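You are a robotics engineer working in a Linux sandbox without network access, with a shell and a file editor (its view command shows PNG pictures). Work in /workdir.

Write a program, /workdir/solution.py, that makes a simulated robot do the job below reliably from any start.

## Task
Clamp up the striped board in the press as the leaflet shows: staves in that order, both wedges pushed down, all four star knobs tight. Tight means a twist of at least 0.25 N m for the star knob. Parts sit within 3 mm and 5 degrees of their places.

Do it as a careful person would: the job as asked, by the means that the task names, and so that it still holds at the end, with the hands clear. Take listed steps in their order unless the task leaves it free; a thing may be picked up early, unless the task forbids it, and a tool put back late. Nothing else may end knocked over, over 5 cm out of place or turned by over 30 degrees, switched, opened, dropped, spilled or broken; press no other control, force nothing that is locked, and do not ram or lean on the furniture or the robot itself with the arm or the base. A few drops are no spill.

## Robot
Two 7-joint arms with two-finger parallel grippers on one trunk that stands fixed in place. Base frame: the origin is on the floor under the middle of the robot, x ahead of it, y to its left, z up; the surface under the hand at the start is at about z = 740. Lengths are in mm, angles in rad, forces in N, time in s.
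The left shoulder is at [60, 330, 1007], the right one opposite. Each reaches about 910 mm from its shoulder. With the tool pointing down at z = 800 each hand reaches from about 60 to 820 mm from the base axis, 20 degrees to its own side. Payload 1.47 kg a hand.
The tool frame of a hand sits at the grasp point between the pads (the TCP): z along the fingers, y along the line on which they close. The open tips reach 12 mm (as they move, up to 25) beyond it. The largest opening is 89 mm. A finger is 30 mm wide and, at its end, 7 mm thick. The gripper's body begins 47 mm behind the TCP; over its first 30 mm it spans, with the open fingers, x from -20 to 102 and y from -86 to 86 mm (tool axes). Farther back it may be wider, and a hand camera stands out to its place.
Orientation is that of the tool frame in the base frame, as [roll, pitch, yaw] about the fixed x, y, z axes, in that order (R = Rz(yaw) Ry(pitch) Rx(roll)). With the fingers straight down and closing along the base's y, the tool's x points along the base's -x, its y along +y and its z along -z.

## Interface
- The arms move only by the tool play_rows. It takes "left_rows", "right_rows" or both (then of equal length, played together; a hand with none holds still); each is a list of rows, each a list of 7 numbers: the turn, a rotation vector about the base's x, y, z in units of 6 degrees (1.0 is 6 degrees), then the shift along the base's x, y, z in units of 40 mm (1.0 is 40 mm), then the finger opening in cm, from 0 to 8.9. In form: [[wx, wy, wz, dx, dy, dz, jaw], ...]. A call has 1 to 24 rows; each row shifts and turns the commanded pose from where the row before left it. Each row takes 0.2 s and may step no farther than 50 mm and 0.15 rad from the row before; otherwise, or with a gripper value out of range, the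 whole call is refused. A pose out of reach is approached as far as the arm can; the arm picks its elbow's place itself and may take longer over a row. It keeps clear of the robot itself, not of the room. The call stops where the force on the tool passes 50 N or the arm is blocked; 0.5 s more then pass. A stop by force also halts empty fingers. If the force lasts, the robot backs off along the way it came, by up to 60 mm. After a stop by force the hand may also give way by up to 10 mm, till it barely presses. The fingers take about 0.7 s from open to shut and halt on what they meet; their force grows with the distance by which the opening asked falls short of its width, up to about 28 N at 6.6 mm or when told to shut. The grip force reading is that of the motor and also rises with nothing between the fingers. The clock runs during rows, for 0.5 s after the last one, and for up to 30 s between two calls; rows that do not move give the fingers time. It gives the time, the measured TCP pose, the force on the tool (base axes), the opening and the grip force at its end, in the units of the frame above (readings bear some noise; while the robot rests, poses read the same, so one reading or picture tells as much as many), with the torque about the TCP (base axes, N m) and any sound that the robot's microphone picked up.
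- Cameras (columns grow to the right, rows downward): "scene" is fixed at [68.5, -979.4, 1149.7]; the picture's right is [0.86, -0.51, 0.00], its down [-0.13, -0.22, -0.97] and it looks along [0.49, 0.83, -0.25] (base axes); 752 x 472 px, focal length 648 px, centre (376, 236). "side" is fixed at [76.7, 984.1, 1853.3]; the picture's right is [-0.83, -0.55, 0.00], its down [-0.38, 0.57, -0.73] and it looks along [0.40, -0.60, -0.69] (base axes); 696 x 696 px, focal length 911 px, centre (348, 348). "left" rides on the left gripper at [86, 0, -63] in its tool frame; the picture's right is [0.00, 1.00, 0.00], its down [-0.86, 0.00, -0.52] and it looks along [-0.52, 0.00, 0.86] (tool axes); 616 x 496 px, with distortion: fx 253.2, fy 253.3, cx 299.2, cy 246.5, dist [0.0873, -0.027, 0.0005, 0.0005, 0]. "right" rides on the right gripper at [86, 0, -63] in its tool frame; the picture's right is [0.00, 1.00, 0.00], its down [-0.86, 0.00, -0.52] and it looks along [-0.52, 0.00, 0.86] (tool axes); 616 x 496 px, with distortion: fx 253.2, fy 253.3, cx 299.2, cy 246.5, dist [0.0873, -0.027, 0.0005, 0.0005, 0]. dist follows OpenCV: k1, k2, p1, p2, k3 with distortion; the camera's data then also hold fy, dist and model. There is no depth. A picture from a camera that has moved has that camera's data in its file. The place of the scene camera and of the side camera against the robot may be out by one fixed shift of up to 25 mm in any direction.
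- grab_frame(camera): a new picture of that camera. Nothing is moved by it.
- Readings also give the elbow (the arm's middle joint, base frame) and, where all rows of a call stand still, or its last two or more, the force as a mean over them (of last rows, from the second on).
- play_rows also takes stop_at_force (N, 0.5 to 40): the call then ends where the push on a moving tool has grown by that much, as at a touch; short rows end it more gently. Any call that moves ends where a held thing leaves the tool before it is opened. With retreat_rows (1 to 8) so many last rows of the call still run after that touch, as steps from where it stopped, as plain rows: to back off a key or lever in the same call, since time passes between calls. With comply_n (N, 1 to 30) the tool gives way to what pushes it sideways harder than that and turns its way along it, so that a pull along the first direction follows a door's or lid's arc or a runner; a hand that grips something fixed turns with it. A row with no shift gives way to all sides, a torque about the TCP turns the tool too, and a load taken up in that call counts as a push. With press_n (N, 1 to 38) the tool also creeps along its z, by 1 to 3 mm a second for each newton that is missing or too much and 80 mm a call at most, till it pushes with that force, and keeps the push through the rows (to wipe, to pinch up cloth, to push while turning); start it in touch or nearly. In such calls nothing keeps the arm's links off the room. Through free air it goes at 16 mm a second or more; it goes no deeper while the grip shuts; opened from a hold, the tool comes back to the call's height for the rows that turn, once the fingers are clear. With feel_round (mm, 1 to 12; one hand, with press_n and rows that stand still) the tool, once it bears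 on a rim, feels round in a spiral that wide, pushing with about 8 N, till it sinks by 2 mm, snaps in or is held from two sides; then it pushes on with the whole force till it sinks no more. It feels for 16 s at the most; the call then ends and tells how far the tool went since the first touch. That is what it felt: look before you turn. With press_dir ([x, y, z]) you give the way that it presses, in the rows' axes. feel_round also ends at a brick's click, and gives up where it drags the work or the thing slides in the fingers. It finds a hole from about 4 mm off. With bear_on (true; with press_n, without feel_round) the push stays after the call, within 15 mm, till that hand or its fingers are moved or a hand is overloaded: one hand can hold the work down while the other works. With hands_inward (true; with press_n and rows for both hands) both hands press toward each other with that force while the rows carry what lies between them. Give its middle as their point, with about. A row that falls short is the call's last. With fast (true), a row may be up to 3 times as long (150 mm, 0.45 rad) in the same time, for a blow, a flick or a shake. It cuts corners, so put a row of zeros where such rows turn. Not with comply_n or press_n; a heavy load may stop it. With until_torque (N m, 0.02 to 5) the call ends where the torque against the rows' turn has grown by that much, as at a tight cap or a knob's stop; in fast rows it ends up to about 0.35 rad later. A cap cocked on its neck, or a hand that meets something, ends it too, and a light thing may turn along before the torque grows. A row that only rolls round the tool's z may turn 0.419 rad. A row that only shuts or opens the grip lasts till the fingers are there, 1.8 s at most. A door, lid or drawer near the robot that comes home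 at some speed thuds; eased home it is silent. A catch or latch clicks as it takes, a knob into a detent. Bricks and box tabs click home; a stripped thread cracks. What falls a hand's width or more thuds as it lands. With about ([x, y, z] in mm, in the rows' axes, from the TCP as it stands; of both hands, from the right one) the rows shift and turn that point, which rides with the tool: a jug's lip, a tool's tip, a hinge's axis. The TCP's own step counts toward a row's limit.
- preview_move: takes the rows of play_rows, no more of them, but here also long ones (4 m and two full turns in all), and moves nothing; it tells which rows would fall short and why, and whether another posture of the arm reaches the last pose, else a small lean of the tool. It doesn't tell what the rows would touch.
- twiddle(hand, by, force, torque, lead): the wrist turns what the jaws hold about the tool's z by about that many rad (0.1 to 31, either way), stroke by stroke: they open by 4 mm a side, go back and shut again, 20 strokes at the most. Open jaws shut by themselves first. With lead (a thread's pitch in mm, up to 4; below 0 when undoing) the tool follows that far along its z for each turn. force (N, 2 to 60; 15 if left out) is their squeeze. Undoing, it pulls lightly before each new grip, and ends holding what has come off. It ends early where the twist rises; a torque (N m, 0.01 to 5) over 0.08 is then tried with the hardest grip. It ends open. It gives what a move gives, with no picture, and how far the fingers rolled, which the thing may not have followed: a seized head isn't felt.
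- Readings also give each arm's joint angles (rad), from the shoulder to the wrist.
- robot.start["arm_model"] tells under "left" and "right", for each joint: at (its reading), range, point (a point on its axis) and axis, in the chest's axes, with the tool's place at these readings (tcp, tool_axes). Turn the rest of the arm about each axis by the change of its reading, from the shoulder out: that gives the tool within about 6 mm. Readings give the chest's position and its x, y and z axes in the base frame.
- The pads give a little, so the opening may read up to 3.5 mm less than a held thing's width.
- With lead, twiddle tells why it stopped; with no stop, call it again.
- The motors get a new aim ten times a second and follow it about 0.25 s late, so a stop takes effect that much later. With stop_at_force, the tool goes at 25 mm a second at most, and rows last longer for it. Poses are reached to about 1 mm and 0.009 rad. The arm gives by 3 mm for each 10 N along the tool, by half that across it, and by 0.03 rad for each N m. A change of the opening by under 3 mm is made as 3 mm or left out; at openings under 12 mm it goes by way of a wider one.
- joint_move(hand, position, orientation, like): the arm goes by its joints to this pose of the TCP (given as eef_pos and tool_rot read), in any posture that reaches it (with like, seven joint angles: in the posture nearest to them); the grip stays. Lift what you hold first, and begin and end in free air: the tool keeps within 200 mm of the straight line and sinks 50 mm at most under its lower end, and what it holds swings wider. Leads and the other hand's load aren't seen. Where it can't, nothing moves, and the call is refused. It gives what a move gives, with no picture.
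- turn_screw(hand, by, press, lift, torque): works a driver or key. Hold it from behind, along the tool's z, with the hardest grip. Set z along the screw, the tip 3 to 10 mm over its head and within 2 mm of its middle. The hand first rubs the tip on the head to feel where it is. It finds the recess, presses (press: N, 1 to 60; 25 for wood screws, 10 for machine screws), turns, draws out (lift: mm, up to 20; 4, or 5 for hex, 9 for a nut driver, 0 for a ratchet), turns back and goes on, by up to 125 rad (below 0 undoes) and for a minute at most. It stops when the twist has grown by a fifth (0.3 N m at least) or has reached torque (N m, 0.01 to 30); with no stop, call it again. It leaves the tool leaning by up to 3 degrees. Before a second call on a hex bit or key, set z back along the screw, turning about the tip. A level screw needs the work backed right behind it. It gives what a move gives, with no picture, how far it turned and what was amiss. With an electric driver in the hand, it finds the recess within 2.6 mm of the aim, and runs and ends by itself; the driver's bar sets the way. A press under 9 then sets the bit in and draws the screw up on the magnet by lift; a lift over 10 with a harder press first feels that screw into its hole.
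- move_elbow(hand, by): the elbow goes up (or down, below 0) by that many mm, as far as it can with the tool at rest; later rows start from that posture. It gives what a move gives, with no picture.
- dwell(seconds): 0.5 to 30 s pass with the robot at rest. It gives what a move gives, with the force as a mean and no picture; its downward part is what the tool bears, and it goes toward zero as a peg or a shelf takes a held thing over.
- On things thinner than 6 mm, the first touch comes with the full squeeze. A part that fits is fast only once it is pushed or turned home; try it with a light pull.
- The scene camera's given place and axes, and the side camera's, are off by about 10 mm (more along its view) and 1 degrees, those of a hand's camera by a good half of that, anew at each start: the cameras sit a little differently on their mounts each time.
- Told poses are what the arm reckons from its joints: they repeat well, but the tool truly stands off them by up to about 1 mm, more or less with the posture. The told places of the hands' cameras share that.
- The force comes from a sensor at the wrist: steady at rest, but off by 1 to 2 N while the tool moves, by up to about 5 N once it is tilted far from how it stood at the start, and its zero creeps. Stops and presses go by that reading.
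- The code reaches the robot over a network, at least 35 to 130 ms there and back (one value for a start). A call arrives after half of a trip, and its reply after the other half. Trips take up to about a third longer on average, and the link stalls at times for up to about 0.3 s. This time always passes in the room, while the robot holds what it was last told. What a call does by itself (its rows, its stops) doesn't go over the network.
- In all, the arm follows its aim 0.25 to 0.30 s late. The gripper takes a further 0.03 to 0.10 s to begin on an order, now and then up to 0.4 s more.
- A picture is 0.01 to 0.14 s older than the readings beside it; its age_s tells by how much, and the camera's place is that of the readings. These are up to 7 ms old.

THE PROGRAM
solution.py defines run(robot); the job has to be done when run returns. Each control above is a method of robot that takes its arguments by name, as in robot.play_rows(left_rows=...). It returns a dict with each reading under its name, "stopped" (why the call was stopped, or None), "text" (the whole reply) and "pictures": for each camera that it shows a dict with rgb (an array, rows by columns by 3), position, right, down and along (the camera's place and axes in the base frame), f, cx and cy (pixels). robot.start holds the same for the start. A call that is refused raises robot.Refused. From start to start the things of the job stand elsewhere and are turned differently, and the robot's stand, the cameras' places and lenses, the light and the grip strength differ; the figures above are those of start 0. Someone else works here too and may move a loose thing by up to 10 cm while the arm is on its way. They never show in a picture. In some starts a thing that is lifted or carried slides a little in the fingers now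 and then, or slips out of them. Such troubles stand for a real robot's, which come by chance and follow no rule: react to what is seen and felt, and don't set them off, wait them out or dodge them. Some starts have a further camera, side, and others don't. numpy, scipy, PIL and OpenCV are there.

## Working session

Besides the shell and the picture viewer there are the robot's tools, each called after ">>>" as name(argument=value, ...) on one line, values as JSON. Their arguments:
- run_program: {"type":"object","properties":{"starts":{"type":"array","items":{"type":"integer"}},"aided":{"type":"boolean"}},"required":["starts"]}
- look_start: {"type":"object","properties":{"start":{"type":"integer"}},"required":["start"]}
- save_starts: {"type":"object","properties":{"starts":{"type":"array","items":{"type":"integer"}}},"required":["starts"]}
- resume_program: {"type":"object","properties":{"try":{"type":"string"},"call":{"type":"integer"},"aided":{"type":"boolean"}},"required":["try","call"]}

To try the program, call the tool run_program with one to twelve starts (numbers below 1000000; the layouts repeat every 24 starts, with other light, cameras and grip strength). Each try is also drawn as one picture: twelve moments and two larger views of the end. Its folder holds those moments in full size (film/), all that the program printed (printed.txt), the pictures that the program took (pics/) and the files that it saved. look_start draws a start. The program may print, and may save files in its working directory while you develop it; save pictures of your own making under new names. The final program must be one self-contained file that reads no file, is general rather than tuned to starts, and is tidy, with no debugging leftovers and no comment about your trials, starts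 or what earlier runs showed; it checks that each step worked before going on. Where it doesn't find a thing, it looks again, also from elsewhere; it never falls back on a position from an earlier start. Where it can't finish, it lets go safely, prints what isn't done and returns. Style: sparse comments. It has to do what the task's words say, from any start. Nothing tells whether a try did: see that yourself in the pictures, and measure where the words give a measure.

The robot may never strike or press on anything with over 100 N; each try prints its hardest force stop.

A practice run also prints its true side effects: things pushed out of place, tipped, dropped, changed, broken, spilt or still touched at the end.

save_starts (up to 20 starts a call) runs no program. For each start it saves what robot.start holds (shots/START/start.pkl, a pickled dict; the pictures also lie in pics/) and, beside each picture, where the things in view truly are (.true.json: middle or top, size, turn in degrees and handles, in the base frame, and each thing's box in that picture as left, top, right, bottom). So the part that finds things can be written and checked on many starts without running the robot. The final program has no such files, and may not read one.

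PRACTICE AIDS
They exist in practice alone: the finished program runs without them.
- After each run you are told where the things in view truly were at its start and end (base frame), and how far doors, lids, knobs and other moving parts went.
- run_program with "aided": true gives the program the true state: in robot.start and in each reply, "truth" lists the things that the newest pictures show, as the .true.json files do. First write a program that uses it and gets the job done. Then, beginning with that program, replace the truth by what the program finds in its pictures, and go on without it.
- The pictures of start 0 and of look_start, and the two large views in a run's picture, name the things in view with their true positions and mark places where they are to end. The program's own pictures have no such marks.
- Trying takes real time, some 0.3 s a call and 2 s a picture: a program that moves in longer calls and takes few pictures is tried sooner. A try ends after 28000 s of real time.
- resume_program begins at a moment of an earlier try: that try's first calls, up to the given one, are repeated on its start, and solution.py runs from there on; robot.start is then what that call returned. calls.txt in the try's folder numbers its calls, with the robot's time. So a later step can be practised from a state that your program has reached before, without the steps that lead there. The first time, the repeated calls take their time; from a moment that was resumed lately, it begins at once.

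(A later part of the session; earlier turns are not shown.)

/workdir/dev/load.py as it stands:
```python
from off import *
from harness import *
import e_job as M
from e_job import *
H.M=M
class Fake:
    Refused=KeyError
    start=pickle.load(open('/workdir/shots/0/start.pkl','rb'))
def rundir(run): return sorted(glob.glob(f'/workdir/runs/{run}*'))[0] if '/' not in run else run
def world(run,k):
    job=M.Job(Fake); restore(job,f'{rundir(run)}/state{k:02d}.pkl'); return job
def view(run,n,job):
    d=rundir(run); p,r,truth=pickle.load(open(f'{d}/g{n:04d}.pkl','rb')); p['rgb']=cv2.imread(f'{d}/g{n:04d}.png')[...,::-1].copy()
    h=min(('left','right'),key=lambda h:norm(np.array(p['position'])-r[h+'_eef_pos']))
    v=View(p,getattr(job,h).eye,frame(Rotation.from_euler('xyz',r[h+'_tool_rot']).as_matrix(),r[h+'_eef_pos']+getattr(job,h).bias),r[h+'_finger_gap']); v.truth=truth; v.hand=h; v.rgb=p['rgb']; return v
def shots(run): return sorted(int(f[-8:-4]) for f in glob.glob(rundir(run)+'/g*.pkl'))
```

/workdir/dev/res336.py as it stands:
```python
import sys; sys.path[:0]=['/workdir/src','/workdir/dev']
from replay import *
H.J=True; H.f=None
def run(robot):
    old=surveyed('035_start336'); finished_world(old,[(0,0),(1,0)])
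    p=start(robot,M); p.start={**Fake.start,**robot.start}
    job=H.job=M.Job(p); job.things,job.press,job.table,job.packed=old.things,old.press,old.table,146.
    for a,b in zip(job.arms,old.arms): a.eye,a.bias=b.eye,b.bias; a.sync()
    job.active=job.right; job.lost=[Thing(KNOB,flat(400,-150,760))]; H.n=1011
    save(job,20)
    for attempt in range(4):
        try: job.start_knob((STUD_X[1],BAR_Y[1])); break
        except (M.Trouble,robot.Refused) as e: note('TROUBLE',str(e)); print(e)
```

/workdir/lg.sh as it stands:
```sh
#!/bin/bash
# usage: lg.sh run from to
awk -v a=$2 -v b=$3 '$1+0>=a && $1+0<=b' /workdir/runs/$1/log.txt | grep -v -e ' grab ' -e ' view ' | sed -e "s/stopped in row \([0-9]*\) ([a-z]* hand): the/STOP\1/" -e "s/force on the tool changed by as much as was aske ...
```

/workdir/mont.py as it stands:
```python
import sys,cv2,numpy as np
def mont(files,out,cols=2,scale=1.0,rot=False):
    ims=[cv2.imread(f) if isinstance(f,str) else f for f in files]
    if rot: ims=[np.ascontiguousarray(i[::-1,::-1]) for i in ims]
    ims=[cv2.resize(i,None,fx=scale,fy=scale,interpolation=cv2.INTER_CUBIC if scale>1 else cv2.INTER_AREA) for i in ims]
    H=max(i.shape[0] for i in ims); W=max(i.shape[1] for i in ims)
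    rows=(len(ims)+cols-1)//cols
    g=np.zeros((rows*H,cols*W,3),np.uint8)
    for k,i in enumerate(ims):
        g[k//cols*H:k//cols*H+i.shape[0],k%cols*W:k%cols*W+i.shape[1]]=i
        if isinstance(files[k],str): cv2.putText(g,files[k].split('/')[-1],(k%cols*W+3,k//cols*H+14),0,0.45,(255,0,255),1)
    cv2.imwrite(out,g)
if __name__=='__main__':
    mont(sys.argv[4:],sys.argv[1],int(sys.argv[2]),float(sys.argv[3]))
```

```bash
cd /workdir; cp dev/res336.py solution.py; ls runs | tail -5; sed -n 1005,1075p runs/035_start336/calls.txt | cut -c1-150; cat src/d_plan.py
```

```text
035_start344
035_start345
035_start346
035_start347
036_start336
1005 1568.7 s play_rows
1006 1569.8 s play_rows
1007 1572.9 s play_rows
1008 1574.1 s play_rows
1009 1576.7 s play_rows
1010 1577.5 s play_rows
1011 1577.5 s grab_frame
1012 1580.6 s play_rows
1013 1581.4 s play_rows
1014 1581.4 s grab_frame
1015 1584.5 s play_rows
1016 1585.3 s play_rows
1017 1585.4 s grab_frame
1018 1596.9 s play_rows
1019 1597.7 s play_rows
1020 1597.7 s grab_frame
1021 1599.6 s play_rows
1022 1600.6 s play_rows
1023 1601.4 s play_rows
1024 1603.4 s play_rows
1025 1604.6 s play_rows
1026 1606.2 s play_rows
1027 1607.8 s play_rows
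1028 1609.0 s play_rows
1029 1611.2 s play_rows
1030 1612.0 s play_rows
1031 1612.0 s grab_frame
1032 1613.1 s move_elbow
1033 1616.1 s play_rows
1034 1616.9 s play_rows
1035 1617.0 s grab_frame
1036 1620.0 s play_rows
1037 1620.8 s play_rows
1038 1620.8 s grab_frame
1039 1635.3 s play_rows
1040 1636.1 s play_rows
1041 1636.1 s grab_frame
1042 1637.2 s play_rows
1043 1638.2 s play_rows
1044 1640.2 s play_rows
1045 1642.0 s play_rows
1046 1644.0 s play_rows
1047 1645.4 s play_rows
1048 1646.8 s play_rows
1049 1648.6 s play_rows
1050 1650.2 s play_rows
1051 1650.2 s grab_frame
1052 1653.3 s play_rows
1053 1654.1 s play_rows
1054 1654.1 s grab_frame
1055 1657.2 s play_rows
1056 1658.0 s play_rows
1057 1658.0 s grab_frame
1058 1668.1 s move_elbow
1059 1672.5 s play_rows
1060 1677.9 s play_rows
1061 1678.7 s play_rows
1062 1678.7 s grab_frame
1063 1679.9 s play_rows
1064 1680.9 s play_rows
1065 1681.7 s play_rows
1066 1682.5 s play_rows
1067 1683.3 s play_rows
1068 1685.3 s play_rows
1069 1687.1 s play_rows
1070 1688.3 s play_rows
1071 1689.3 s play_rows
1072 1690.3 s move_elbow
1073 1692.4 s play_rows
1074 1693.2 s play_rows
1075 1694.4 s play_rows
from c_arm import *
# ---------------------------------------------------------------- planning

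def clearance(poses, shape, things):
    """For each pose of the shape, its least distance from the things and the table, up to 20 mm."""
    boxes = np.asarray(poses)[:, None] @ shape.box_poses
    turns, centres, halves = boxes[..., :3, :3], boxes[..., :3, 3], shape.box_halves
    least = np.minimum((centres[..., 2] - (abs(turns[..., 2, :]) * halves).sum(-1)).min(1) - TABLE, 20)
    for thing in things:
        for box, half in zip(thing.pose @ thing.kind.shape.box_poses, thing.kind.shape.box_halves):
            offset = (centres - box[:3, 3]) @ box[:3, :3]
            extent = (abs(box[:3, :3].T @ turns) @ halves[..., None])[..., 0]
            n, m = np.nonzero((abs(offset) - half - extent).max(-1) < 20)
            if len(n):
                own = np.swapaxes(box[:3, :3].T @ turns[n, m], 1, 2)
                crossed = np.cross(own[:, :, None], np.eye(3)).reshape(-1, 9, 3)
                crossed /= norm(crossed, axis=2, keepdims=True) + 1e-6
                axes = np.concatenate([np.broadcast_to(np.eye(3), own.shape), own, crossed], 1)
                gaps = (abs(axes @ offset[n, m][..., None]) - abs(axes @ np.swapaxes(own, 1, 2)) @ halves[m][..., None])[..., 0]
                np.minimum.at(least, n, (gaps - abs(axes) @ half).max(1))
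    return least


TILTS = rad(np.array([0, 4, 8, 12, 16, 20, 25, 30, 35, 40, 45, 50, 55]))
PAD_X, PAD_BACK = (a.ravel() for a in np.meshgrid(np.linspace(-15, 15, 16), np.linspace(0, 40, 21)))


def grasp(kind, up, closing, tilt, depth, offset=0.0):
    """A tool pose in the thing's frame, with the pads' lowest corner at a depth under the thing's top."""
    ahead = np.cross(up, closing)
    z = np.sin(tilt) * ahead - np.cos(tilt) * up
    pad_z = finger_reach(grip_width(kind, closing)) - PAD_BACK
    low, forward = pad_z * np.cos(tilt) - PAD_X * np.sin(tilt), pad_z * np.sin(tilt) + PAD_X * np.cos(tilt)
    under = low - low.max() + depth
    middle = forward[(under >= 0) & (under <= 12)].mean()
    origin = up * (abs(up) @ kind.half - depth + low.max()) + ahead * (offset - middle)
    return frame(np.array([np.cross(closing, z), closing, z]).T, origin)


def grip_width(kind, closing):
    return 38.0 if kind is KNOB else 2 * abs(closing) @ kind.half


def square_grasps(kind, pose):
    """Grasps of an upright thing: (tool poses in its frame, widths, costs)."""
    up, long = np.eye(3)[2] * np.sign(pose[2, 2]), kind.long
    closings = circle(0, 0, 0, 1, 36) if kind is KNOB else circle(0, 0, 0, 1, 4)[1::2]
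    depths = {8: 2, 13: 0.6, 18: 0} if long else {12: 3, 18: 0} if kind is KNOB else {22: 0}
    poses, widths, costs = [], [], []
    for closing in closings:
        for tilt in TILTS:
            for depth, depth_cost in depths.items():
                for offset in (-70, -50, -25, 0, 8, 16, 24, 40, 60) if long else (0,):
                    G = grasp(kind, up, closing, tilt, depth + 4 * np.sin(tilt) * long * (depth < 18), offset)
                    cost = 7 * tilt + 8 * ramp(tilt, 0.55, 0.85) * (kind is KNOB) + depth_cost + 0.05 * abs(offset)
                    if long:
                        end = apply(inv(G @ CAMERA), np.cross(up, closing) * kind.half[0] + up * 11)
                        cost += 5 * ramp(-end[1] / max(end[2], 1), 0.72, 0.9)
                    poses.append(G), widths.append(grip_width(kind, closing)), costs.append(cost)
    return np.array(poses), np.array(widths), np.array(costs)


def turning_grasps(kind, pose):
    """Grasps of a toppled thing, with the tilts that a quarter turn in the fingers calls for."""
    vertical, (x, y, z) = pose[2, :3], np.eye(3)
    up = levelled(pose)[2, :3].round()
    if kind.long:
        sides = product((z, -z), (y, -y)) if up[0] else [(up, z), (up, -z)]
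        choices = product(sides, (-20, -15, 0), (13, 17), (-30, 0, 30))
    else:
        closings, depths = ([x, -x] if up[1] else [y, -y]), (14, 19, 24)
        if kind is KNOB and vertical[2] < -0.95:
            closings, depths = circle(0, 0, 0, 1, 12), (19,)
        elif kind is KNOB:
            across = np.cross(vertical, z) / norm(vertical[:2])
            up, closings, depths = vertical, [across, -across], (24, 29)
        choices = product(product([up], closings), (-20, -15, 0, 15, 30, 45, 70), depths, (-10, -5, 0, 5, 10))
    poses, widths, costs = [], [], []
    for (up, closing), tilt, depth, offset in choices:
        middle = 5 * np.cross(up, closing)[2] * (kind is KNOB)
        poses.append(grasp(kind, up, closing, rad(tilt), depth, middle + offset)), widths.append(grip_width(kind, closing))
        costs.append(abs(tilt + 20) / 40 + abs(offset) / kind.half[0] * 3 - depth / 8)
    return np.array(poses), np.array(widths), np.array(costs)


def rough_grasps(kind, pose):
    """Grasps with level fingers round a thing that lies askew, good only for lifting it to the table."""
    poses, widths, costs = [], [], []
    for yaw in heading(pose[:3, 0]) + rad(np.arange(0, 360, 180 if kind.long else 20)):
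        for offset in range(-60, 61, 15) if kind.long else (-6, 0, 6):
            level = flat(*pose[:3, 3], yaw) @ flat(offset, 0, offset * pose[2, 0] * np.cos(yaw - heading(pose[:3, 0])) * kind.long)
            points = apply(inv(flat(*pose[:3, 3], yaw)) @ pose, kind.corners * (not kind.long, 1, 1))
            low, high = points.min(0), points.max(0)
            box = Kind(kind.name, kind.shape, (high - low) / 2)
            for tilt, share in product(rad(np.array((0, 20, 40))), (0.55, 0.8)):
                G = grasp(box, np.eye(3)[2], np.eye(3)[1], tilt, min(share * (high - low)[2] + 2, 32))
                poses.append(inv(pose) @ level @ frame(p=(low + high) / 2) @ G), widths.append((high - low)[1])
                costs.append(3 * tilt + abs(offset) * (0.04 if kind.long else 0.2) - 6 * share + widths[-1] / 5)
    return np.array(poses), np.array(widths), np.array(costs)


def strain(arm, tools):
    """The cost of working at these tool poses, for being near the arm's limits."""
    cost = 0.12 * np.maximum(arm.stretch(tools) - 615, 0) + 3 * np.maximum(abs(arm.twist(tools)) - 2, 0)
    aside = abs(wrap(heading(tools[..., :3, 2]) - arm.bearing(tools))) * ramp(tools[..., 2, 2], -0.75, -0.4)
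    return np.where(arm.reaches(tools), cost + 3 * aside ** 2, np.inf)


def crowding(tools, opening, things):
    room = clearance(tools, hand_shape(opening), things)
    return np.where(room > 1.2, 2 * np.maximum(3.5 - room, 0), np.inf)


class Picks:
    """The ways in which an arm can take hold of a thing, each with the opening to come down with."""

    def __init__(self, arm, thing, others, rough=False):
        self.arm, self.thing, self.others, self.rough = arm, thing, others, rough
        poses, widths, costs = (rough_grasps if rough else turning_grasps if thing.toppled else square_grasps)(thing.kind, thing.pose)
        costs = costs + strain(arm, thing.pose @ poses)
        ok = np.isfinite(costs)
        poses, widths, costs = poses[ok], widths[ok], costs[ok]
        extra, openings = np.full(len(costs), np.inf), np.zeros(len(costs))
        for width in set(np.ceil(widths / 2) * 2):
            for play, play_cost in ((20, 0), (12, 0.7), (7, 2.5)):
                i = np.flatnonzero((np.ceil(widths / 2) * 2 == width) & (extra > play_cost))
                if len(i):
                    cost = crowding(thing.pose @ poses[i], width + play, others) + play_cost
                    better = cost < extra[i]
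                    extra[i[better]], openings[i[better]] = cost[better], width + play
        ok = np.isfinite(extra)
        self.poses, self.widths, self.openings, self.costs = poses[ok], widths[ok], openings[ok], (costs + extra)[ok]

    def plan(self, goals):
        """The cheapest pick that also sets the thing on one of the goals, which are (pose, cost), or None."""
        best = best_put(self.arm, self.thing.kind, self.poses, self.widths, self.costs, goals, self.others)
        if best:
            cost, i, goal = best
            return Plan(self, cost, i, goals)


def best_put(arm, kind, holds, widths, costs, goals, others):
    """Of the holds (tool poses in the thing's frame) and the goals, the best pair: (cost, hold's index, thing's pose)."""
    if not len(holds):
        return None
    poses = np.array([pose @ twin for pose, _ in goals for twin in kind.twins])
    tools = poses[:, None] @ holds
    total = np.repeat([cost for _, cost in goals], len(kind.twins))[:, None] + costs + strain(arm, tools)
    if kind is KNOB:
        total -= 0.3 * arm.twist(tools)
    order = np.argsort(total, axis=None)[:min(np.isfinite(total).sum(), 2400)]
    best = None
    for start in range(0, len(order), 150):
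        g, i = np.unravel_index(order[start:start + 150], total.shape)
        if best and best[0] <= total[g[0], i[0]]:
            break
        cost = total[g, i] + crowding(tools[g, i], widths[i].max() + 3, others)
        k = cost.argmin()
        if cost[k] < (best[0] if best else np.inf):
            best = cost[k], i[k], poses[g[k]]
    return best


class Plan:
    def __init__(self, picks, cost, i, goals):
        self.arm, self.thing, self.rough, self.cost, self.goals, self.final = picks.arm, picks.thing, picks.rough, cost, goals, True
        self.hold, self.width, self.opening = picks.poses[i], picks.widths[i], picks.openings[i]

    @property
    def tool(self):
        return self.thing.pose @ self.hold


def cheapest(plans):
    return min(filter(None, plans), key=lambda plan: plan.cost, default=None)


def spacing(a, b):
    """Roughly how far the long axes of two things are apart."""
    p, q = (apply(thing.pose, np.linspace(-1, 1, 9)[:, None] * (thing.kind.half[0], 0, 0)) for thing in (a, b))
    return norm(p[:, None] - q, axis=2).min()


def fingertip(point, yaw, tilt):
    """The tool pose that sets the lowest part of the shut fingers on a point."""
    tip, c, s = finger_reach(0), np.cos(tilt), np.sin(tilt)
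    return flat(*point, yaw) @ tool_pose((15 * c - tip * s) * (tilt > 0), 0, tip * c + 15 * s, 0, tilt)


def slides(thing, others, table):
    """For each direction, the shifts in steps of 10 mm by which a thing can slide freely over the table."""
    shifts = apply(flat(0, 0, 0, heading(thing.pose[:3, 0])), circle(0, 0, 0, 1, 16))[:, None] * np.arange(0, 200, 10)[:, None]
    room = clearance([raised(frame(p=shift) @ thing.pose, 4) for shift in shifts.reshape(-1, 3)], thing.kind.shape, others).reshape(16, -1)
    inland = on_grid(cv2.distanceTransform(table.astype(np.uint8), cv2.DIST_L2, 5), thing.at + shifts, 0) * CELL
    free = (room > min(room[0, 0] - 0.5, 3)) & (inland >= min(inland[0, 0], 80))
    return [line[np.cumprod(ok) > 0] for line, ok in zip(shifts, free) if ok[1]]


def prospect(arms, thing, others, table=None):
    """The cost of picking a thing up where it lies or, given the table, after sliding it once more."""
    def away(shift):
        return min(norm((thing.at + shift - arm.shoulder)[:2]) for arm in arms)

    costs = np.concatenate([Picks(arm, thing, others).costs for arm in arms])
    if len(costs):
        return costs.min()
    if table is None:
        return 10 + away(0) / 25
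    shift = min((line[:15][-1] for line in slides(thing, others, table)), key=away, default=np.zeros(3))
    return 9 + prospect(arms, Thing(thing.kind, frame(p=shift) @ thing.pose), others)


def drags(arms, thing, others, table):
    """Ways to drag a thing with the fingertips on its top or behind it: (cost, arm, thing, tool pose, opening, shift)."""
    kind, axis, on_top, ways = thing.kind, thing.pose[:3, 0], [], []
    top = thing.at + (0, 0, (kind.corners * (not kind.long, 1, 1) @ thing.pose[2, :3]).max())
    for arm in arms:
        choices = list(product((0, -45, 45, -90, 90) if kind.long else (0,), rad(np.arange(-90, 91, 30)), TILTS[::2]))
        tools = np.array([fingertip(top + offset * axis, arm.bearing(thing.pose) + yaw, tilt) for offset, yaw, tilt in choices])
        offsets, _, tilts = abs(np.array(choices)).T
        costs = 3 * tilts + offsets / 60 + strain(arm, tools) + crowding(tools, 0, others)
        best = np.argsort(costs)[:min(np.isfinite(costs).sum(), 40)]
        on_top += [(arm, tools[best], offsets[best], costs[best])] * (len(best) > 0)
    for line in slides(thing, others, table):
        ahead = line[1] / norm(line[1])
        across, width = norm(np.cross(ahead, axis)), abs(ahead @ thing.pose[:3, :3]) @ kind.half
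        tippy = kind.long and kind.half[1] < 12
        starts = [(arm, tools, 0, costs + (offsets / 25 + 8 * tippy) * across) for arm, tools, offsets, costs in on_top]
        if kind.long and across > 0.99:
            depth, tilts = min(top[2] - TABLE - 6, 16), TILTS[2:]
            tools = np.array([fingertip(top - ahead * (width + 5 + depth * np.tan(t)) - (0, 0, depth), heading(-ahead), t) for t in tilts])
            starts += [(arm, tools, 40, 3 * tilts - 2 + strain(arm, tools) + crowding(tools, 40, others)) for arm in arms]
        for shift in (line[n] for n in (3, 5, 9, 14, 19) if n < len(line) and starts):
            moves, options = [frame(p=shift * share) for share in (0.33, 0.67, 1)], []
            for arm, tools, opening, costs in starts:
                costs = costs + np.max([strain(arm, move @ tools) + crowding(move @ tools, opening, others) for move in moves], 0)
                options.append((costs.min(), arm, tools[costs.argmin()], opening))
            cost, arm, tool, opening = min(options, key=lambda option: option[0])
            if np.isfinite(cost):
                cost += prospect(arms, Thing(kind, moves[-1] @ thing.pose), others, table) + norm(shift) / 50
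                ways.append((cost, arm, thing, tool, opening, shift))
    return ways
```

>>> resume_program(try="035_start336", call=1011, aided=true)

```text
start 336: the program ran to its end; ended at 1700 s after 78 calls; force stops 0; side effects: none; picture: runs/037_start336/film.png
truly, at the start (base frame, mm): walnut stave middle [709.0, 430.0, 751.0], turned -97.0 degrees; ash stave middle [863.0, 462.0, 751.0], turned 91.0 degrees; padauk stave middle [546.0, 384.0, 751.0], turned -95.0 degrees; walnut stave middle [659.0, 419.0, 751.0], turned -89.0 degrees; padauk stave middle [400.0, 230.0, 751.0], turned 128.0 degrees; ash stave middle [607.0, 395.0, 751.0], turned 92.0 degrees; walnut stave middle [641.0, -76.0, 751.0], turned 7.0 degrees; yellow wedge middle [738.0, -370.0, 765.0], turned 172.0 degrees; blue clamping bar middle [393.0, -9.0, 751.0], turned 59.0 degrees; yellow wedge middle [676.0, -412.0, 765.0], turned 103.0 degrees; blue clamping bar middle [379.0, -221.0, 751.0], turned 5.0 degrees; star knob middle [677.0, -230.0, 771.0], turned -93.0 degrees; star knob middle [673.0, -300.0, 771.0], turned -93.0 degrees; star knob middle [747.0, -233.0, 771.0], turned -93.0 degrees; star knob middle [743.0, -303.0, 771.0], turned -93.0 degrees; knob holder middle [663.0, -264.0, 755.0], turned -93.0 degrees
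truly, at the end (base frame, mm): walnut stave middle [721.0, 100.0, 769.0], turned -90.0 degrees; ash stave middle [617.0, 100.0, 769.0], turned 90.0 degrees; padauk stave middle [674.0, 100.0, 769.0], turned -90.0 degrees; walnut stave middle [657.0, 100.0, 769.0], turned -90.0 degrees; padauk stave middle [640.0, 100.0, 769.0], turned 90.0 degrees; ash stave middle [697.0, 100.0, 769.0], turned 90.0 degrees; walnut stave middle [593.0, 100.0, 769.0], turned -90.0 degrees; yellow wedge middle [568.0, 59.0, 783.0], turned -90.0 degrees; blue clamping bar middle [648.0, 5.0, 791.0], turned -90.0 degrees; yellow wedge middle [568.0, 143.0, 783.0], turned -90.0 degrees; blue clamping bar middle [648.0, 194.0, 791.0], turned 90.0 degrees; star knob middle [745.0, 5.0, 813.0], turned -99.0 degrees; star knob middle [401.0, 150.0, 751.0], turned -82.0 degrees; star knob middle [549.0, 195.0, 820.0], turned -50.0 degrees; star knob middle [549.0, 5.0, 813.0], turned 83.0 degrees; cell cover middle [440.0, -810.0, 751.0], turned -90.0 degrees
```

```bash
cd /workdir; cp tmp/solution_v5.py solution.py; cat runs/037_start336/printed.txt | head -20; ./lg.sh 037_start336 1011 1100; ls runs/037_start336 runs/037_start336/pics | head -60
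```

```text
1011 0.0 dropped knob <400.0 -150.0 760.0 | 0.0 0.0 0.0>
1011 0.0 travel right 910.60 0 <364.6 -168.7 910.0 y-42.1 t15.0>
1012 1579.0 . r 4 <365.3 -169.8 909.3 y-41.9 t15.3> F [ 0. 0.2 -1. ] T -0.03 -0.05 0.02 g 88.8 J0.5,-0.4,0.1,2.6,-0.3,0.9,1.5 
1013 1579.8 . r 1 <365.5 -169.6 909.3 y-41.8 t15.2> F [-0.1 0.2 -1. ] T -0.04 -0.07 0.01 g 88.8 J0.5,-0.4,0.1,2.6,-0.3,0.9,1.5 
1014 1579.8 travel right 910.00 0 <364.6 -168.7 910.0 y27.9 t15.0>
1015 1582.9 . r 12 <365.7 -169.3 909.8 y27.9 t15.0> F [-0.2 -0.1 -1. ] T 0.04 -0.10 -0.01 g 88.8 J0.8,-0.6,-0.3,2.8,-0.3,0.6,0.2 
1016 1583.7 . r 1 <365.8 -169.4 909.8 y27.8 t15.0> F [-0.3 0. -0.9] T 0.03 -0.10 -0.01 g 88.8 J0.8,-0.6,-0.3,2.8,-0.3,0.6,0.2 
1017 1583.7 travel right 910.00 0 <364.6 -168.7 910.0 y97.9 t15.0>
1018 1586.8 . r 12 <365.5 -169.8 909.4 y98.0 t15.1> F [-0.3 0. -0.7] T 0.02 -0.07 -0.03 g 88.8 J1.2,-0.6,-0.9,2.6,-0.3,0.9,-1.1 
1019 1587.6 . r 1 <365.5 -169.8 909.4 y98.0 t15.1> F [-0.3 0.1 -0.7] T -0.01 -0.06 -0.02 g 88.8 J1.2,-0.6,-0.9,2.6,-0.3,0.9,-1.1 
1020 1587.6 located knob 0.78 <422.7 -170.2 750.5 y154.7 t0.0>
1020 1587.6 found knob 0.78 <432.2 61.7 751.0 | 0.0 0.0 19.5> 0.43
1020 1587.6 plan right knob False 8.35 <422.7 -170.2 750.5 y154.7 t0.0> <436.2 -176.5 770.3 y-25.3 t20.0> 58.00 <430.0 -30.0 759.2 | -90.0 90.0 0.0>
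1020 1587.6 travel right 910.00 0 <447.0 -181.6 865.2 y-25.3 t20.0>
1021 1598.1 . r 0 <365.5 -169.7 909.2 y98.0 t15.1> F [-0.1 0.2 -0.8] T -0.01 -0.03 -0.02 g 88.8 J0.8,-0.4,-0.4,2.6,0.1,0.8,-1.4 {'hand': 'right', 'by': 300} 
1022 1602.7 . r 20 <447.2 -183.2 865.9 y-25.3 t19.9> F [-0.5 -0.2 -0.6] T 0.01 -0.07 -0.05 g 88.8 J0.6,0.2,-0.3,2.1,0.3,1.1,0.5 
1023 1603.5 . r 1 <446.8 -183.3 865.6 y-25.3 t19.8> F [-0.4 -0.2 -0.8] T 0.03 -0.02 -0.04 g 88.8 J0.6,0.2,-0.3,2.1,0.3,1.1,0.5 
1024 1603.5 update knob 0.87 <422.3 -170.0 750.5 y154.2 t0.0> [-0.4 0.1 0. ]
1025 1604.7 . r 2 <435.7 -178.3 821.0 y-25.3 t19.9> F [ 0.4 -0.3 -0.5] T 0.05 0.07 -0.03 g 57.9 J0.6,0.2,-0.3,2.2,0.3,1.0,0.5 
1026 1605.7 . r 2 <436.0 -178.1 804.6 y-25.3 t19.9> F [ 0.1 -0.4 -0.7] T 0.06 0.05 -0.03 g 57.9 J0.6,0.3,-0.3,2.2,0.4,1.0,0.5 
1027 1606.5 . r 1 <435.6 -177.2 804.1 y-25.2 t20.0> F [ 0.2 0.2 -0.2] T -0.03 0.04 -0.01 g 57.9 J0.6,0.3,-0.3,2.2,0.4,1.0,0.5 
1028 1607.4 . r 1 <436.8 -177.4 804.4 y-25.3 t20.3> F [ 0.1 -0.5 -0.2] T 0.07 0.04 -0.05 g 57.9 J0.6,0.3,-0.3,2.2,0.4,1.0,0.5 
1028 1607.4 settle [ 0.5 -0.1 0.1] [-0.1 0.3 0.4]
1029 1609.5 . r 7 <436.4 -177.4 769.9 y-25.3 t20.3> F [-0.2 -0.1 -0.1] T 0.00 -0.03 -0.03 g 57.9 J0.6,0.3,-0.3,2.2,0.4,0.9,0.4 {'saf': 6} 
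1030 1611.3 . r 1 <436.4 -177.4 770.1 y-25.3 t20.3> F [-0.2 -0.1 -0.1] T 0.01 -0.02 -0.03 g 37.5 J0.6,0.3,-0.3,2.2,0.4,0.9,0.4 
1030 1611.3 gap 37.50 38.00
1031 1612.5 . r 3 <436.1 -177.1 800.4 y-25.3 t20.3> F [ 0. -0.1 -0.8] T 0.01 0.02 -0.04 g 37.5 J0.6,0.3,-0.3,2.2,0.4,1.0,0.5 
1031 1612.5 travel right 833.96 0 <432.5 -49.6 834.0 y83.4 t70.0>
1032 1613.5 . r 2 <436.8 -177.1 834.3 y-25.3 t20.2> F [ 0. 0.1 -0.5] T -0.02 0.02 -0.01 g 37.5 J0.6,0.2,-0.3,2.2,0.3,1.1,0.5 
1033 1617.7 . r 18 <433.0 -49.9 833.7 y83.4 t70.1> F [ 0.8 -0.2 0.9] T -0.19 0.01 0.06 g 37.5 J0.3,0.4,-0.1,2.4,1.6,1.2,-2.5 
1034 1618.5 . r 1 <433.0 -49.9 833.8 y83.4 t69.9> F [ 0.8 -0.1 1. ] T -0.21 0.00 0.06 g 37.5 J0.3,0.4,-0.1,2.4,1.6,1.2,-2.5 
1035 1618.5 hold 0.80 <2.5 0.3 0.0 | 0.0 0.0 60.6> 0.85 <0.3 -0.0 -1.0 | 0.0 -0.4 -0.0> 
1035 1618.5 local press 0.79 240.33 <-0.7 0.0 0.0 | 0.0 0.0 -0.0>
1036 1619.7 . r 1 <433.6 -50.3 806.5 y83.4 t70.0> F [ 0.5 -0.3 1. ] T -0.21 -0.01 0.02 g 37.5 J0.3,0.4,-0.1,2.3,1.6,1.2,-2.6 
1037 1620.5 . r 1 <433.3 -49.9 800.8 y83.4 t70.0> F [ 0.7 -0.4 0.7] T -0.16 0.00 0.05 g 37.5 J0.3,0.5,-0.1,2.3,1.6,1.2,-2.6 
1038 1621.2 . r 1 <434.0 -50.8 799.7 y83.4 t70.0> F [ 0.9 -0.6 0.9] T -0.18 0.02 0.07 g 37.5 J0.3,0.5,-0.1,2.3,1.6,1.2,-2.6 
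1038 1621.2 settle [ 0.2 -0.3 -0.7] [ 0.1 0. -0.3]
1039 1624.1 . r 11 <434.0 -50.6 773.8 y83.4 t70.0> F [ 0.9 -0.4 0.9] T -0.20 0.01 0.08 g 37.5 J0.3,0.5,-0.1,2.3,1.6,1.2,-2.7 {'saf': 3} 
1039 1624.1 lower [ 0.2 -0.1 -0.6]
1040 1625.3 . r 1 <434.0 -50.5 773.8 y83.4 t70.0> F [ 0.8 -0.4 1.2] T -0.21 0.01 0.06 g 55.2 J0.3,0.5,-0.1,2.3,1.6,1.2,-2.7 
1041 1626.6 . r 3 <433.7 -50.5 824.1 y83.4 t69.9> F [ 0.9 -0.4 1. ] T -0.16 0.01 0.08 g 55.2 J0.3,0.4,-0.1,2.4,1.6,1.2,-2.5 
1041 1626.6 dropped knob <430.0 -30.0 759.2 | 90.0 19.4 180.0>
1041 1626.6 travel right 910.00 0 <398.9 -55.2 910.0 y109.0 t15.0>
1042 1627.8 . r 3 <433.6 -50.6 908.4 y83.2 t69.8> F [0.2 0.2 1.5] T -0.27 -0.02 0.00 g 55.2 J0.3,0.1,-0.1,2.4,1.5,1.2,-2.3 
1043 1630.4 . r 10 <399.5 -55.7 909.5 y108.9 t15.1> F [ 0.1 0. -0.5] T -0.01 -0.01 -0.02 g 88.8 J0.4,-0.1,0.1,2.3,0.4,0.9,-1.6 
1044 1631.2 . r 1 <399.6 -55.8 909.4 y108.9 t15.1> F [ 0.2 0. -0.4] T 0.00 0.01 -0.02 g 88.8 J0.4,-0.1,0.1,2.3,0.4,0.9,-1.6 
1045 1631.2 travel right 910.00 0 <398.9 -55.2 910.0 y39.0 t15.0>
1046 1634.3 . r 12 <399.9 -55.6 908.8 y39.0 t15.0> F [-0.1 -0.3 -1. ] T 0.08 -0.07 0.00 g 88.8 J0.3,-0.2,0.3,2.5,0.1,0.6,-0.1 
1047 1635.1 . r 1 <399.9 -55.5 908.8 y39.1 t15.0> F [-0.1 -0.2 -1. ] T 0.06 -0.08 0.00 g 88.8 J0.3,-0.2,0.3,2.5,0.1,0.6,-0.1 
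1048 1635.1 travel right 910.00 0 <398.9 -55.2 910.0 y-31.0 t15.0>
1049 1638.2 . r 12 <400.0 -55.7 909.3 y-31.1 t15.0> F [-0.7 0.3 -1. ] T -0.04 -0.15 0.01 g 88.8 J0.2,-0.1,0.6,2.3,-0.3,0.8,1.5 
1050 1639.0 . r 1 <399.9 -55.8 909.2 y-31.0 t15.0> F [-0.6 0.3 -1. ] T -0.03 -0.14 0.00 g 88.8 J0.2,-0.1,0.6,2.3,-0.3,0.8,1.5 
1051 1639.0 located knob 0.77 <432.8 -30.5 756.7 | 90.9 73.4 -179.3>
1051 1639.0 plan right knob False 6.41 <432.8 -30.5 756.7 | 90.9 73.4 -179.3> <432.8 -13.7 779.2 y89.8 t20.0> 58.00 <400.0 150.0 751.0 | 0.0 0.0 0.0>
1051 1639.0 travel right 910.00 0 <432.8 -1.7 874.1 y89.8 t20.0>
1052 1647.8 . r 19 <433.7 -2.5 873.8 y90.0 t19.9> F [-0.8 0.7 -0.8] T -0.10 -0.11 0.05 g 88.8 J0.2,0.5,0.7,1.8,-0.5,1.3,-0.4 
1053 1648.6 . r 1 <433.7 -3.0 873.8 y89.9 t19.8> F [-0.7 0.6 -0.7] T -0.09 -0.10 0.05 g 88.8 J0.2,0.5,0.7,1.8,-0.5,1.3,-0.4 
1054 1648.6 update knob 0.71 <431.2 61.5 751.0 | 0.0 0.0 21.4> [-1. -0.1 0. ]
1054 1648.6 update knob 0.87 <432.4 -31.6 756.7 | 90.9 73.4 -180.0> [-0.4 -1.1 0. ]
1055 1649.8 . r 2 <433.8 -15.8 828.7 y89.9 t19.9> F [-0.6 0.8 -0.8] T -0.12 -0.10 0.05 g 57.9 J0.2,0.5,0.7,1.9,-0.6,1.2,-0.4 
1056 1650.8 . r 2 <432.8 -16.0 812.5 y90.0 t19.9> F [-0.4 0.5 -0.4] T -0.06 -0.06 0.05 g 57.9 J0.2,0.5,0.7,1.9,-0.6,1.2,-0.4 
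1056 1650.8 settle [-0.3 -0.3 -0.7] [0.3 0.2 0. ]
1057 1652.9 . r 7 <433.2 -16.0 778.1 y89.9 t19.9> F [-0.6 0.5 -0.4] T -0.05 -0.09 0.05 g 57.9 J0.3,0.6,0.6,1.9,-0.6,1.1,-0.3 {'saf': 6} 
1058 1654.7 . r 1 <433.3 -16.0 778.3 y89.9 t19.8> F [-0.8 0.5 -0.3] T -0.06 -0.11 0.06 g 36.3 J0.3,0.6,0.6,1.9,-0.6,1.1,-0.3 
1058 1654.7 gap 36.30 38.00
1059 1655.9 . r 3 <433.0 -16.8 808.1 y89.9 t19.8> F [-0.8 -0.2 -1.2] T 0.01 -0.13 0.05 g 36.3 J0.2,0.6,0.6,1.9,-0.6,1.2,-0.4 
1059 1655.9 travel right 827.40 0 <380.1 141.6 827.4 y23.9 t70.5>
1060 1656.7 . r 1 <433.2 -15.9 826.3 y89.9 t19.8> F [-1.1 0.4 -1. ] T -0.07 -0.16 0.06 g 36.3 J0.2,0.5,0.7,1.9,-0.6,1.2,-0.4 
1061 1657.7 . r 0 <433.6 -16.2 825.9 y89.9 t19.8> F [-0.7 0.5 -0.8] T -0.07 -0.10 0.05 g 36.3 J0.4,0.5,0.5,1.9,-0.5,1.2,-0.5 {'hand': 'right', 'by': 300} 
1062 1661.4 . r 15 <380.1 140.4 827.9 y23.5 t70.2> F [-0.2 -0.4 0.1] T 0.02 -0.01 0.06 g 36.3 J0.9,0.4,0.3,2.3,-2.2,1.0,2.7 
1063 1662.2 . r 1 <380.3 140.6 828.1 y23.6 t70.2> F [-0.1 -0.3 0.1] T 0.02 -0.02 0.04 g 36.3 J0.9,0.4,0.3,2.3,-2.2,1.0,2.7 
1064 1662.2 hold 0.88 <-1.6 0.6 0.0 | 0.0 0.0 -1.7> 0.84 <-1.9 0.7 0.6 | 0.1 0.3 -0.1> 
1064 1662.2 local press 0.86 279.60 <-0.8 0.4 0.0 | 0.0 0.0 0.1>
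1065 1663.4 . r 1 <381.8 141.1 798.0 y23.6 t70.2> F [ 0.3 -0.4 0.1] T 0.02 0.00 0.07 g 36.3 J0.9,0.5,0.3,2.2,-2.2,1.1,2.7 
1066 1664.2 . r 1 <381.9 141.6 792.2 y23.6 t70.2> F [-0.2 -0.2 0.4] T 0.00 0.01 0.04 g 36.3 J0.9,0.6,0.3,2.2,-2.2,1.1,2.7 
1066 1664.2 settle [-0.3 0.4 0.8] [-0.5 -0.6 0.3]
1067 1667.0 . r 11 <382.2 141.8 766.3 y23.6 t70.3> F [-0.4 -0.7 2.5] T 0.05 -0.02 0.07 g 36.3 J0.9,0.6,0.3,2.2,-2.3,1.1,2.8 {'saf': 3} 
1067 1667.0 lower [-0. 0.6 0.9]
1068 1668.0 . r 1 <382.0 141.9 765.6 y23.6 t70.3> F [-0.1 -0.9 0.1] T 0.07 -0.04 0.13 g 54.3 J0.9,0.6,0.3,2.2,-2.3,1.1,2.8 
1069 1669.2 . r 3 <381.6 140.9 815.2 y23.6 t70.3> F [ 0.1 -0.2 0. ] T 0.03 -0.05 0.05 g 54.3 J0.9,0.5,0.3,2.3,-2.2,1.1,2.7 
1069 1669.2 plan left knob True 0.23 <431.2 61.5 751.0 | 0.0 0.0 21.4> <431.2 61.5 768.2 y41.4 t0.0> 58.00 <549.3 195.2 828.0 | 0.0 0.0 -0.1>
1069 1669.2 travel right 1000.00 0 <410.0 -610.0 1000.0 y-34.4 t0.0>
1070 1671.7 . r 7 <382.1 141.0 1000.7 y23.5 t70.3> F [ 0.2 -0.6 0.1] T 0.06 -0.03 0.11 g 54.3 J0.8,0.0,0.4,2.3,-1.9,0.7,2.3 
1071 1676.3 . r 20 <410.4 -610.5 1001.1 y-34.3 t0.2> F [-0.6 0.6 -0.5] T -0.07 -0.10 -0.02 g 88.8 J0.9,-0.7,-1.3,2.0,-0.7,1.4,0.5 
1071 1676.3 travel left 998.90 0 <431.2 61.5 865.2 y41.4 t0.0>
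1072 1680.8 . l 19 <430.5 61.6 866.0 y41.3 t0.1> F [0.5 0.2 1. ] T -0.03 0.08 -0.02 g 88.8 J0.5,0.1,0.1,2.2,-0.0,0.8,1.4 
1073 1681.5 . l 1 <430.1 62.4 865.8 y41.3 t0.0> F [0.3 0.5 1.1] T -0.07 0.05 -0.01 g 88.8 J0.5,0.1,0.1,2.2,-0.0,0.8,1.4 
1074 1681.5 update knob 0.84 <432.0 59.8 751.0 | 0.0 0.0 19.9> [ 0.7 -1.8 0. ]
1074 1681.5 update knob 0.85 <401.1 150.0 751.0 | 0.0 0.0 38.2> [ 1.1 -0. 0. ]
1075 1682.7 . l 2 <432.0 60.2 818.1 y41.3 t0.1> F [0.4 0.7 1. ] T -0.11 0.06 -0.02 g 57.9 J0.5,0.2,0.1,2.3,-0.0,0.7,1.4 
1076 1683.8 . l 2 <431.7 60.5 802.6 y41.3 t0.0> F [0.4 0.8 1.2] T -0.12 0.06 0.00 g 57.9 J0.5,0.2,0.1,2.3,-0.0,0.6,1.4 
1076 1683.8 settle [ 0.3 -0.2 0.4] [-0.2 0. 0. ]
1077 1685.8 . l 7 <431.9 60.3 767.9 y41.3 t0.0> F [0.6 0.5 1.3] T -0.08 0.09 -0.01 g 57.9 J0.5,0.3,0.1,2.3,-0.1,0.5,1.4 {'saf': 6} 
1078 1687.4 . l 1 <431.7 60.4 767.9 y41.3 t0.0> F [0.6 0.4 1.2] T -0.07 0.08 -0.01 g 36.9 J0.5,0.3,0.1,2.3,-0.1,0.5,1.4 
1078 1687.4 gap 36.90 38.00
1079 1688.6 . l 3 <431.8 60.6 798.4 y41.3 t0.0> F [0.4 0.6 0.5] T -0.08 0.06 -0.01 g 36.9 J0.5,0.2,0.1,2.3,-0.0,0.6,1.4 
1079 1688.6 travel left 858.90 0 <549.3 195.3 858.9 y91.4 t0.0>
1080 1689.8 . l 3 <431.4 60.3 858.8 y41.3 t0.1> F [0.6 0.5 0.9] T -0.08 0.09 -0.02 g 36.9 J0.5,0.1,0.1,2.2,-0.0,0.8,1.4 
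1081 1692.0 . l 8 <548.9 195.9 858.2 y91.3 t0.1> F [0.2 0.4 0.9] T -0.05 0.03 -0.01 g 36.9 J0.4,0.3,-0.1,2.1,0.0,0.8,1.8 
1082 1692.9 . l 1 <548.9 195.9 859.5 y91.2 t0.1> F [0.2 0.5 0.9] T -0.08 0.03 -0.01 g 36.9 J0.4,0.3,-0.1,2.0,0.0,0.8,1.8 
1083 1692.9 hold 0.79 <-0.3 -0.1 0.0 | 0.0 0.0 0.3> 0.79 <-0.6 -0.2 -0.2 | -0.0 0.1 0.0> 
1083 1692.9 local press 0.80 267.38 <-0.1 -0.1 0.0 | 0.0 0.0 0.0>
1084 1693.9 . l 1 <549.0 196.5 849.7 y91.2 t0.1> F [0.6 0.5 0.8] T -0.07 0.11 -0.01 g 36.9 J0.4,0.3,-0.1,2.1,0.0,0.8,1.8 
1084 1693.9 settle [ 0.4 0. -0.2] [-0.4 0.2 -0.2]
1085 1697.1 . l 13 <548.7 195.7 837.4 y91.2 t0.1> F [0.1 0.1 1.5] T -0.05 0.06 -0.02 g 36.9 J0.4,0.3,-0.1,2.1,0.0,0.8,1.8 {'saf': 4} STOP13 force; the commanded pose now lies on the row's li
1085 1697.1 lower [ 0.1 -0.8 2.5]
1085 1697.1 started <-180.9 94.2 80.5 | 0.0 -0.1 70.1>
1086 1698.1 . l 1 <549.5 196.2 837.5 y91.2 t0.1> F [0.5 0.3 1.1] T -0.05 0.07 -0.01 g 48.9 J0.4,0.3,-0.1,2.1,0.0,0.8,1.8 
1087 1699.3 . l 3 <549.0 196.4 882.1 y91.2 t0.1> F [0.3 0.4 0.8] T -0.05 0.05 -0.02 g 48.9 J0.4,0.2,-0.1,2.0,0.0,0.9,1.8 
1088 1700.1 . l 1 <549.2 196.3 882.0 y91.2 t0.1> F [0.2 0.7 1. ] T -0.10 0.04 -0.02 g 48.9 J0.4,0.2,-0.1,2.0,0.0,0.9,1.8 
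1089 1700.1 knob 0.72 <-181.1 94.8 80.8 | 0.0 0.0 10.2> 80.30
runs/037_start336:
calls.txt
film
film.png
g1014.pkl
g1014.png
g1017.pkl
g1017.png
g1020.pkl
g1020.png
g1024.pkl
g1024.png
g1035.pkl
g1035.png
g1045.pkl
g1045.png
g1048.pkl
g1048.png
g1051.pkl
g1051.png
g1054.pkl
g1054.png
g1064.pkl
g1064.png
g1074.pkl
g1074.png
g1083.pkl
g1083.png
g1089.pkl
g1089.png
log.txt
pics
printed.txt
solution.py
state20.pkl
v1020.jpg
v1024.jpg
v1035.jpg
v1051.jpg
v1054.jpg
v1064.jpg
v1074.jpg
v1083.jpg
v1089.jpg

runs/037_start336/pics:
1074_right.json
1074_right.png
1077_right.json
1077_right.png
1080_right.json
1080_right.png
1083_right.json
1083_right.png
1088_right.json
1088_right.png
1099_right.json
1099_right.png
1109_right.json
1109_right.png
```

```bash
cd /workdir; cat dev/replay.py; cat t_337.py 2>/dev/null || cat dev/t_337.py; ls runs/035_start336; ls runs/035_start336/pics | grep png | tail -40; cat runs/035_start336/printed.txt; grep -c grab_frame runs/035_start336/calls.txt; grep grab_frame runs/035_start336/calls.txt | tail -40 | awk '{printf "%s ", $1}'
```

```text
from load import *
def pics(run): return sorted(int(f.split('/')[-1].split('_')[0]) for f in glob.glob(f'/workdir/runs/{run}/pics/*.png') if '/000_' not in f)
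def rview(run,n,job,gap=88.8):
    f=glob.glob(f'/workdir/runs/{run}/pics/{n:03d}_*.png')[0]; p=json.load(open(f[:-4]+'.json')); p['rgb']=cv2.imread(f)[...,::-1].copy()
    arm=job.left if 'left' in f.split('/')[-1] else job.right
    R=Rotation.from_matrix(np.array([p['right'],p['down'],p['along']]).T).as_matrix()
    v=View(p,arm.eye,frame(p=arm.bias)@frame(R,p['position'])@inv(CAMERA),gap); v.rgb=p['rgb']; return v
def surveyed(run):
    cache=f'/workdir/runs/{run}/state01.pkl'; job=M.Job(Fake)
    if not os.path.exists(cache):
        it=iter(pics(run)); job.look_from=lambda *a,**k: rview(run,next(it),job); job.survey()
        cwd=os.getcwd(); os.chdir(f'/workdir/runs/{run}'); save(job,1); os.chdir(cwd); job=M.Job(Fake)
    restore(job,cache); return job
def finished_world(job,knobs):
    job.things=[t for t in job.things if t.kind in (PRESS,LEAFLET,HOLDER)]; x=0
    def add(k,p): t=Thing(k,p); t.loose=False; job.things.append(t)
    for n in ORDER: w=2*STAVES[n].half[1]; add(STAVES[n],job.in_press(-x-w/2,0,BED+11,pi/2)); x+=w
    for s in SLOTS: add(WEDGE,job.in_press(-x-16,s,BED+25))
    for y in BAR_Y: add(BAR,job.in_press(BAR_X,y,BED+33))
    for x,y in knobs: add(KNOB,job.in_press(STUD_X[x],BAR_Y[y],THREAD_SEAT))
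from replay import *
run='035_start337'; job=surveyed(run); H.f=sys.stdout
print(fmt(job.press.pose),[fmt(inv(CAMERA)@a.eye.mount) for a in job.arms])
finished_world(job,[(0,0),(1,0),(1,1)])
for ns,pt in (((755,758,762),(450,-280,800)),((778,781,785),(330,-90,755)),((874,878,881),(330,-120,755)),((927,930,933),(330,-120,755)),((976,979,982),(330,-120,755)),((1075,1078,1081),(330,-120,755)),((884,887,890),(560,130,755)),((1095,1098,1101),(560,130,755))):
    vs=[rview(run,n,job) for n in ns]; t=time.time()
    m,p=locate(KNOB,vs,job.others(),job.table,np.array(pt,float),200); print(ns,'%.2f'%m,fmt(p),'up %.2f'%p[2,2] if p is not None else '', '%.1fs'%(time.time()-t), 'sup %.2f dark %.2f'%(refit(KNOB,p,vs,job.others(),sigma=(.1,)*6,reaches=(2,))[1],dark_outline(KNOB,p,vs)) if p is not None else '')
calls.txt
film
film.png
pics
printed.txt
solution.py
state01.pkl
488_left.png
491_left.png
496_left.png
500_left.png
511_left.png
529_left.png
534_right.png
537_right.png
546_right.png
560_right.png
563_right.png
566_right.png
580_right.png
597_right.png
631_right.png
641_right.png
649_right.png
656_left.png
668_left.png
676_left.png
681_right.png
692_right.png
702_right.png
742_right.png
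746_right.png
757_right.png
765_right.png
768_right.png
771_right.png
774_right.png
779_left.png
792_left.png
805_left.png
808_left.png
811_left.png
816_right.png
827_right.png
839_right.png
849_right.png
857_right.png
lay stave 2 (ash): the stave came down on something
lay stave 5 (padauk): the padauk slipped out
lay stave 5 (padauk): the padauk slipped out
lay stave 7 (walnut): the walnut cannot be set in its place as it is held
put on a back knob: the knob is not on its stud
put on a front knob: the knob slipped out
put on a front knob: the fingers did not close on the knob
put on a front knob: the fingers did not close on the knob
put on a front knob: the knob slipped out
put on a front knob: it found no way there; nothing moved
The board is clamped up.
128
759 770 781 791 799 997 1011 1014 1017 1020 1031 1035 1038 1041 1051 1054 1057 1062 1083 1086 1089 1092 1108 1121 1124 1127 1130 1141 1153 1156 1159 1164 1176 1189 1202 1209 1251 1254 1265 1271 
```

```bash
cd /workdir; ls runs/035_start336/pics | grep png | sort -n | tail -26 | tr '\n' ' '; cat dev/mont.py; cat dev/load.py; cat dev/main_dev.py
```

```text
1114_right.png 1117_right.png 1120_right.png 1125_left.png 1147_left.png 1150_left.png 1153_left.png 1156_left.png 1174_left.png 1187_left.png 1190_left.png 1193_left.png 1196_left.png 1207_left.png 1219_left.png 1223_left.png 1226_left.png 1231_right.png 1243_right.png 1256_left.png 1269_left.png 1276_left.png 1319_left.png 1322_left.png 1333_left.png 1339_left.png import sys,glob,cv2,numpy as np
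run=sys.argv[1]; k=int(sys.argv[2]); out=[]
for n in sys.argv[3:]:
    f=[f for f in glob.glob(f'/workdir/runs/{run}/pics/{int(n):03d}_*.png') if 'left' in f or 'right' in f][0]; im=cv2.imread(f); cv2.putText(im,f.split('/')[-1][:-4],(5,20),0,.7,(0,0,255),2); out.append(im)
out+=[out[0]*0]*(-len(out)%k)
m=np.vstack([np.hstack(out[i:i+k]) for i in range(0,len(out),k)]); s=min(1,1500/m.shape[1]); cv2.imwrite('/workdir/tmp/a.png',cv2.resize(m,None,fx=s,fy=s,interpolation=cv2.INTER_AREA))
from off import *
from harness import *
import e_job as M
from e_job import *
H.M=M
class Fake:
    Refused=KeyError
    start=pickle.load(open('/workdir/shots/0/start.pkl','rb'))
def rundir(run): return sorted(glob.glob(f'/workdir/runs/{run}*'))[0] if '/' not in run else run
def world(run,k):
    job=M.Job(Fake); restore(job,f'{rundir(run)}/state{k:02d}.pkl'); return job
def view(run,n,job):
    d=rundir(run); p,r,truth=pickle.load(open(f'{d}/g{n:04d}.pkl','rb')); p['rgb']=cv2.imread(f'{d}/g{n:04d}.png')[...,::-1].copy()
    h=min(('left','right'),key=lambda h:norm(np.array(p['position'])-r[h+'_eef_pos']))
    v=View(p,getattr(job,h).eye,frame(Rotation.from_euler('xyz',r[h+'_tool_rot']).as_matrix(),r[h+'_eef_pos']+getattr(job,h).bias),r[h+'_finger_gap']); v.truth=truth; v.hand=h; v.rgb=p['rgb']; return v
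def shots(run): return sorted(int(f[-8:-4]) for f in glob.glob(rundir(run)+'/g*.pkl'))
import sys; sys.path[:0]=['/workdir/src','/workdir/dev']
from harness import *
import e_job as M
RESUME=None; LAST=99; SKIP=(); DROP=0; SEED=0; H.J=False
def run(robot):
    global N; N=int(os.getcwd().split('start')[-1])
    job=H.job=M.Job(start(robot,M)); k0=restore(job,RESUME) if RESUME else 0
    rng=np.random.default_rng(int(abs(robot.start['left_eef_pos'][0]*10+robot.start['right_eef_pos'][1]*100))+SEED)
    for k,(name,step) in enumerate(job.steps()):
        drop,where=rng.random(),min(rng.random()*1.3,1)
        if k<k0 or k>LAST or any(s in name for s in SKIP): continue
        if k: save(job,k)
        H.limit=H.n+450; H.drop=where if (drop<DROP if not callable(DROP) else DROP(k,name)) else None
        for attempt in range(12):
            note('STEP',k,name)
            try: step(); break
            except (M.Trouble,robot.Refused) as e:
                note('TROUBLE',str(e)); print(k,str(e)[:50],end='; ')
            except Exception: note('EXC',traceback.format_exc()); print('failed in',k,name); return
        else: return
    note('DONE'); print('done')
```

```bash
cd /workdir; ls runs/035_start336/pics | grep png | sort -n | tail -42 | head -18| tr '\n' ' '; python dev/mont.py 035_start336 3 $(ls runs/035_start336/pics | grep png | sort -n | awk -F_ '$1>=1070 && $1<=1125{print $1}' | head -12)
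```

```text
808_left.png 811_left.png 816_right.png 827_right.png 839_right.png 849_right.png 857_right.png 1059_right.png 1073_right.png 1076_right.png 1079_right.png 1083_right.png 1094_right.png 1098_right.png 1101_right.png 1104_right.png 1114_right.png 1117_right.png 
```

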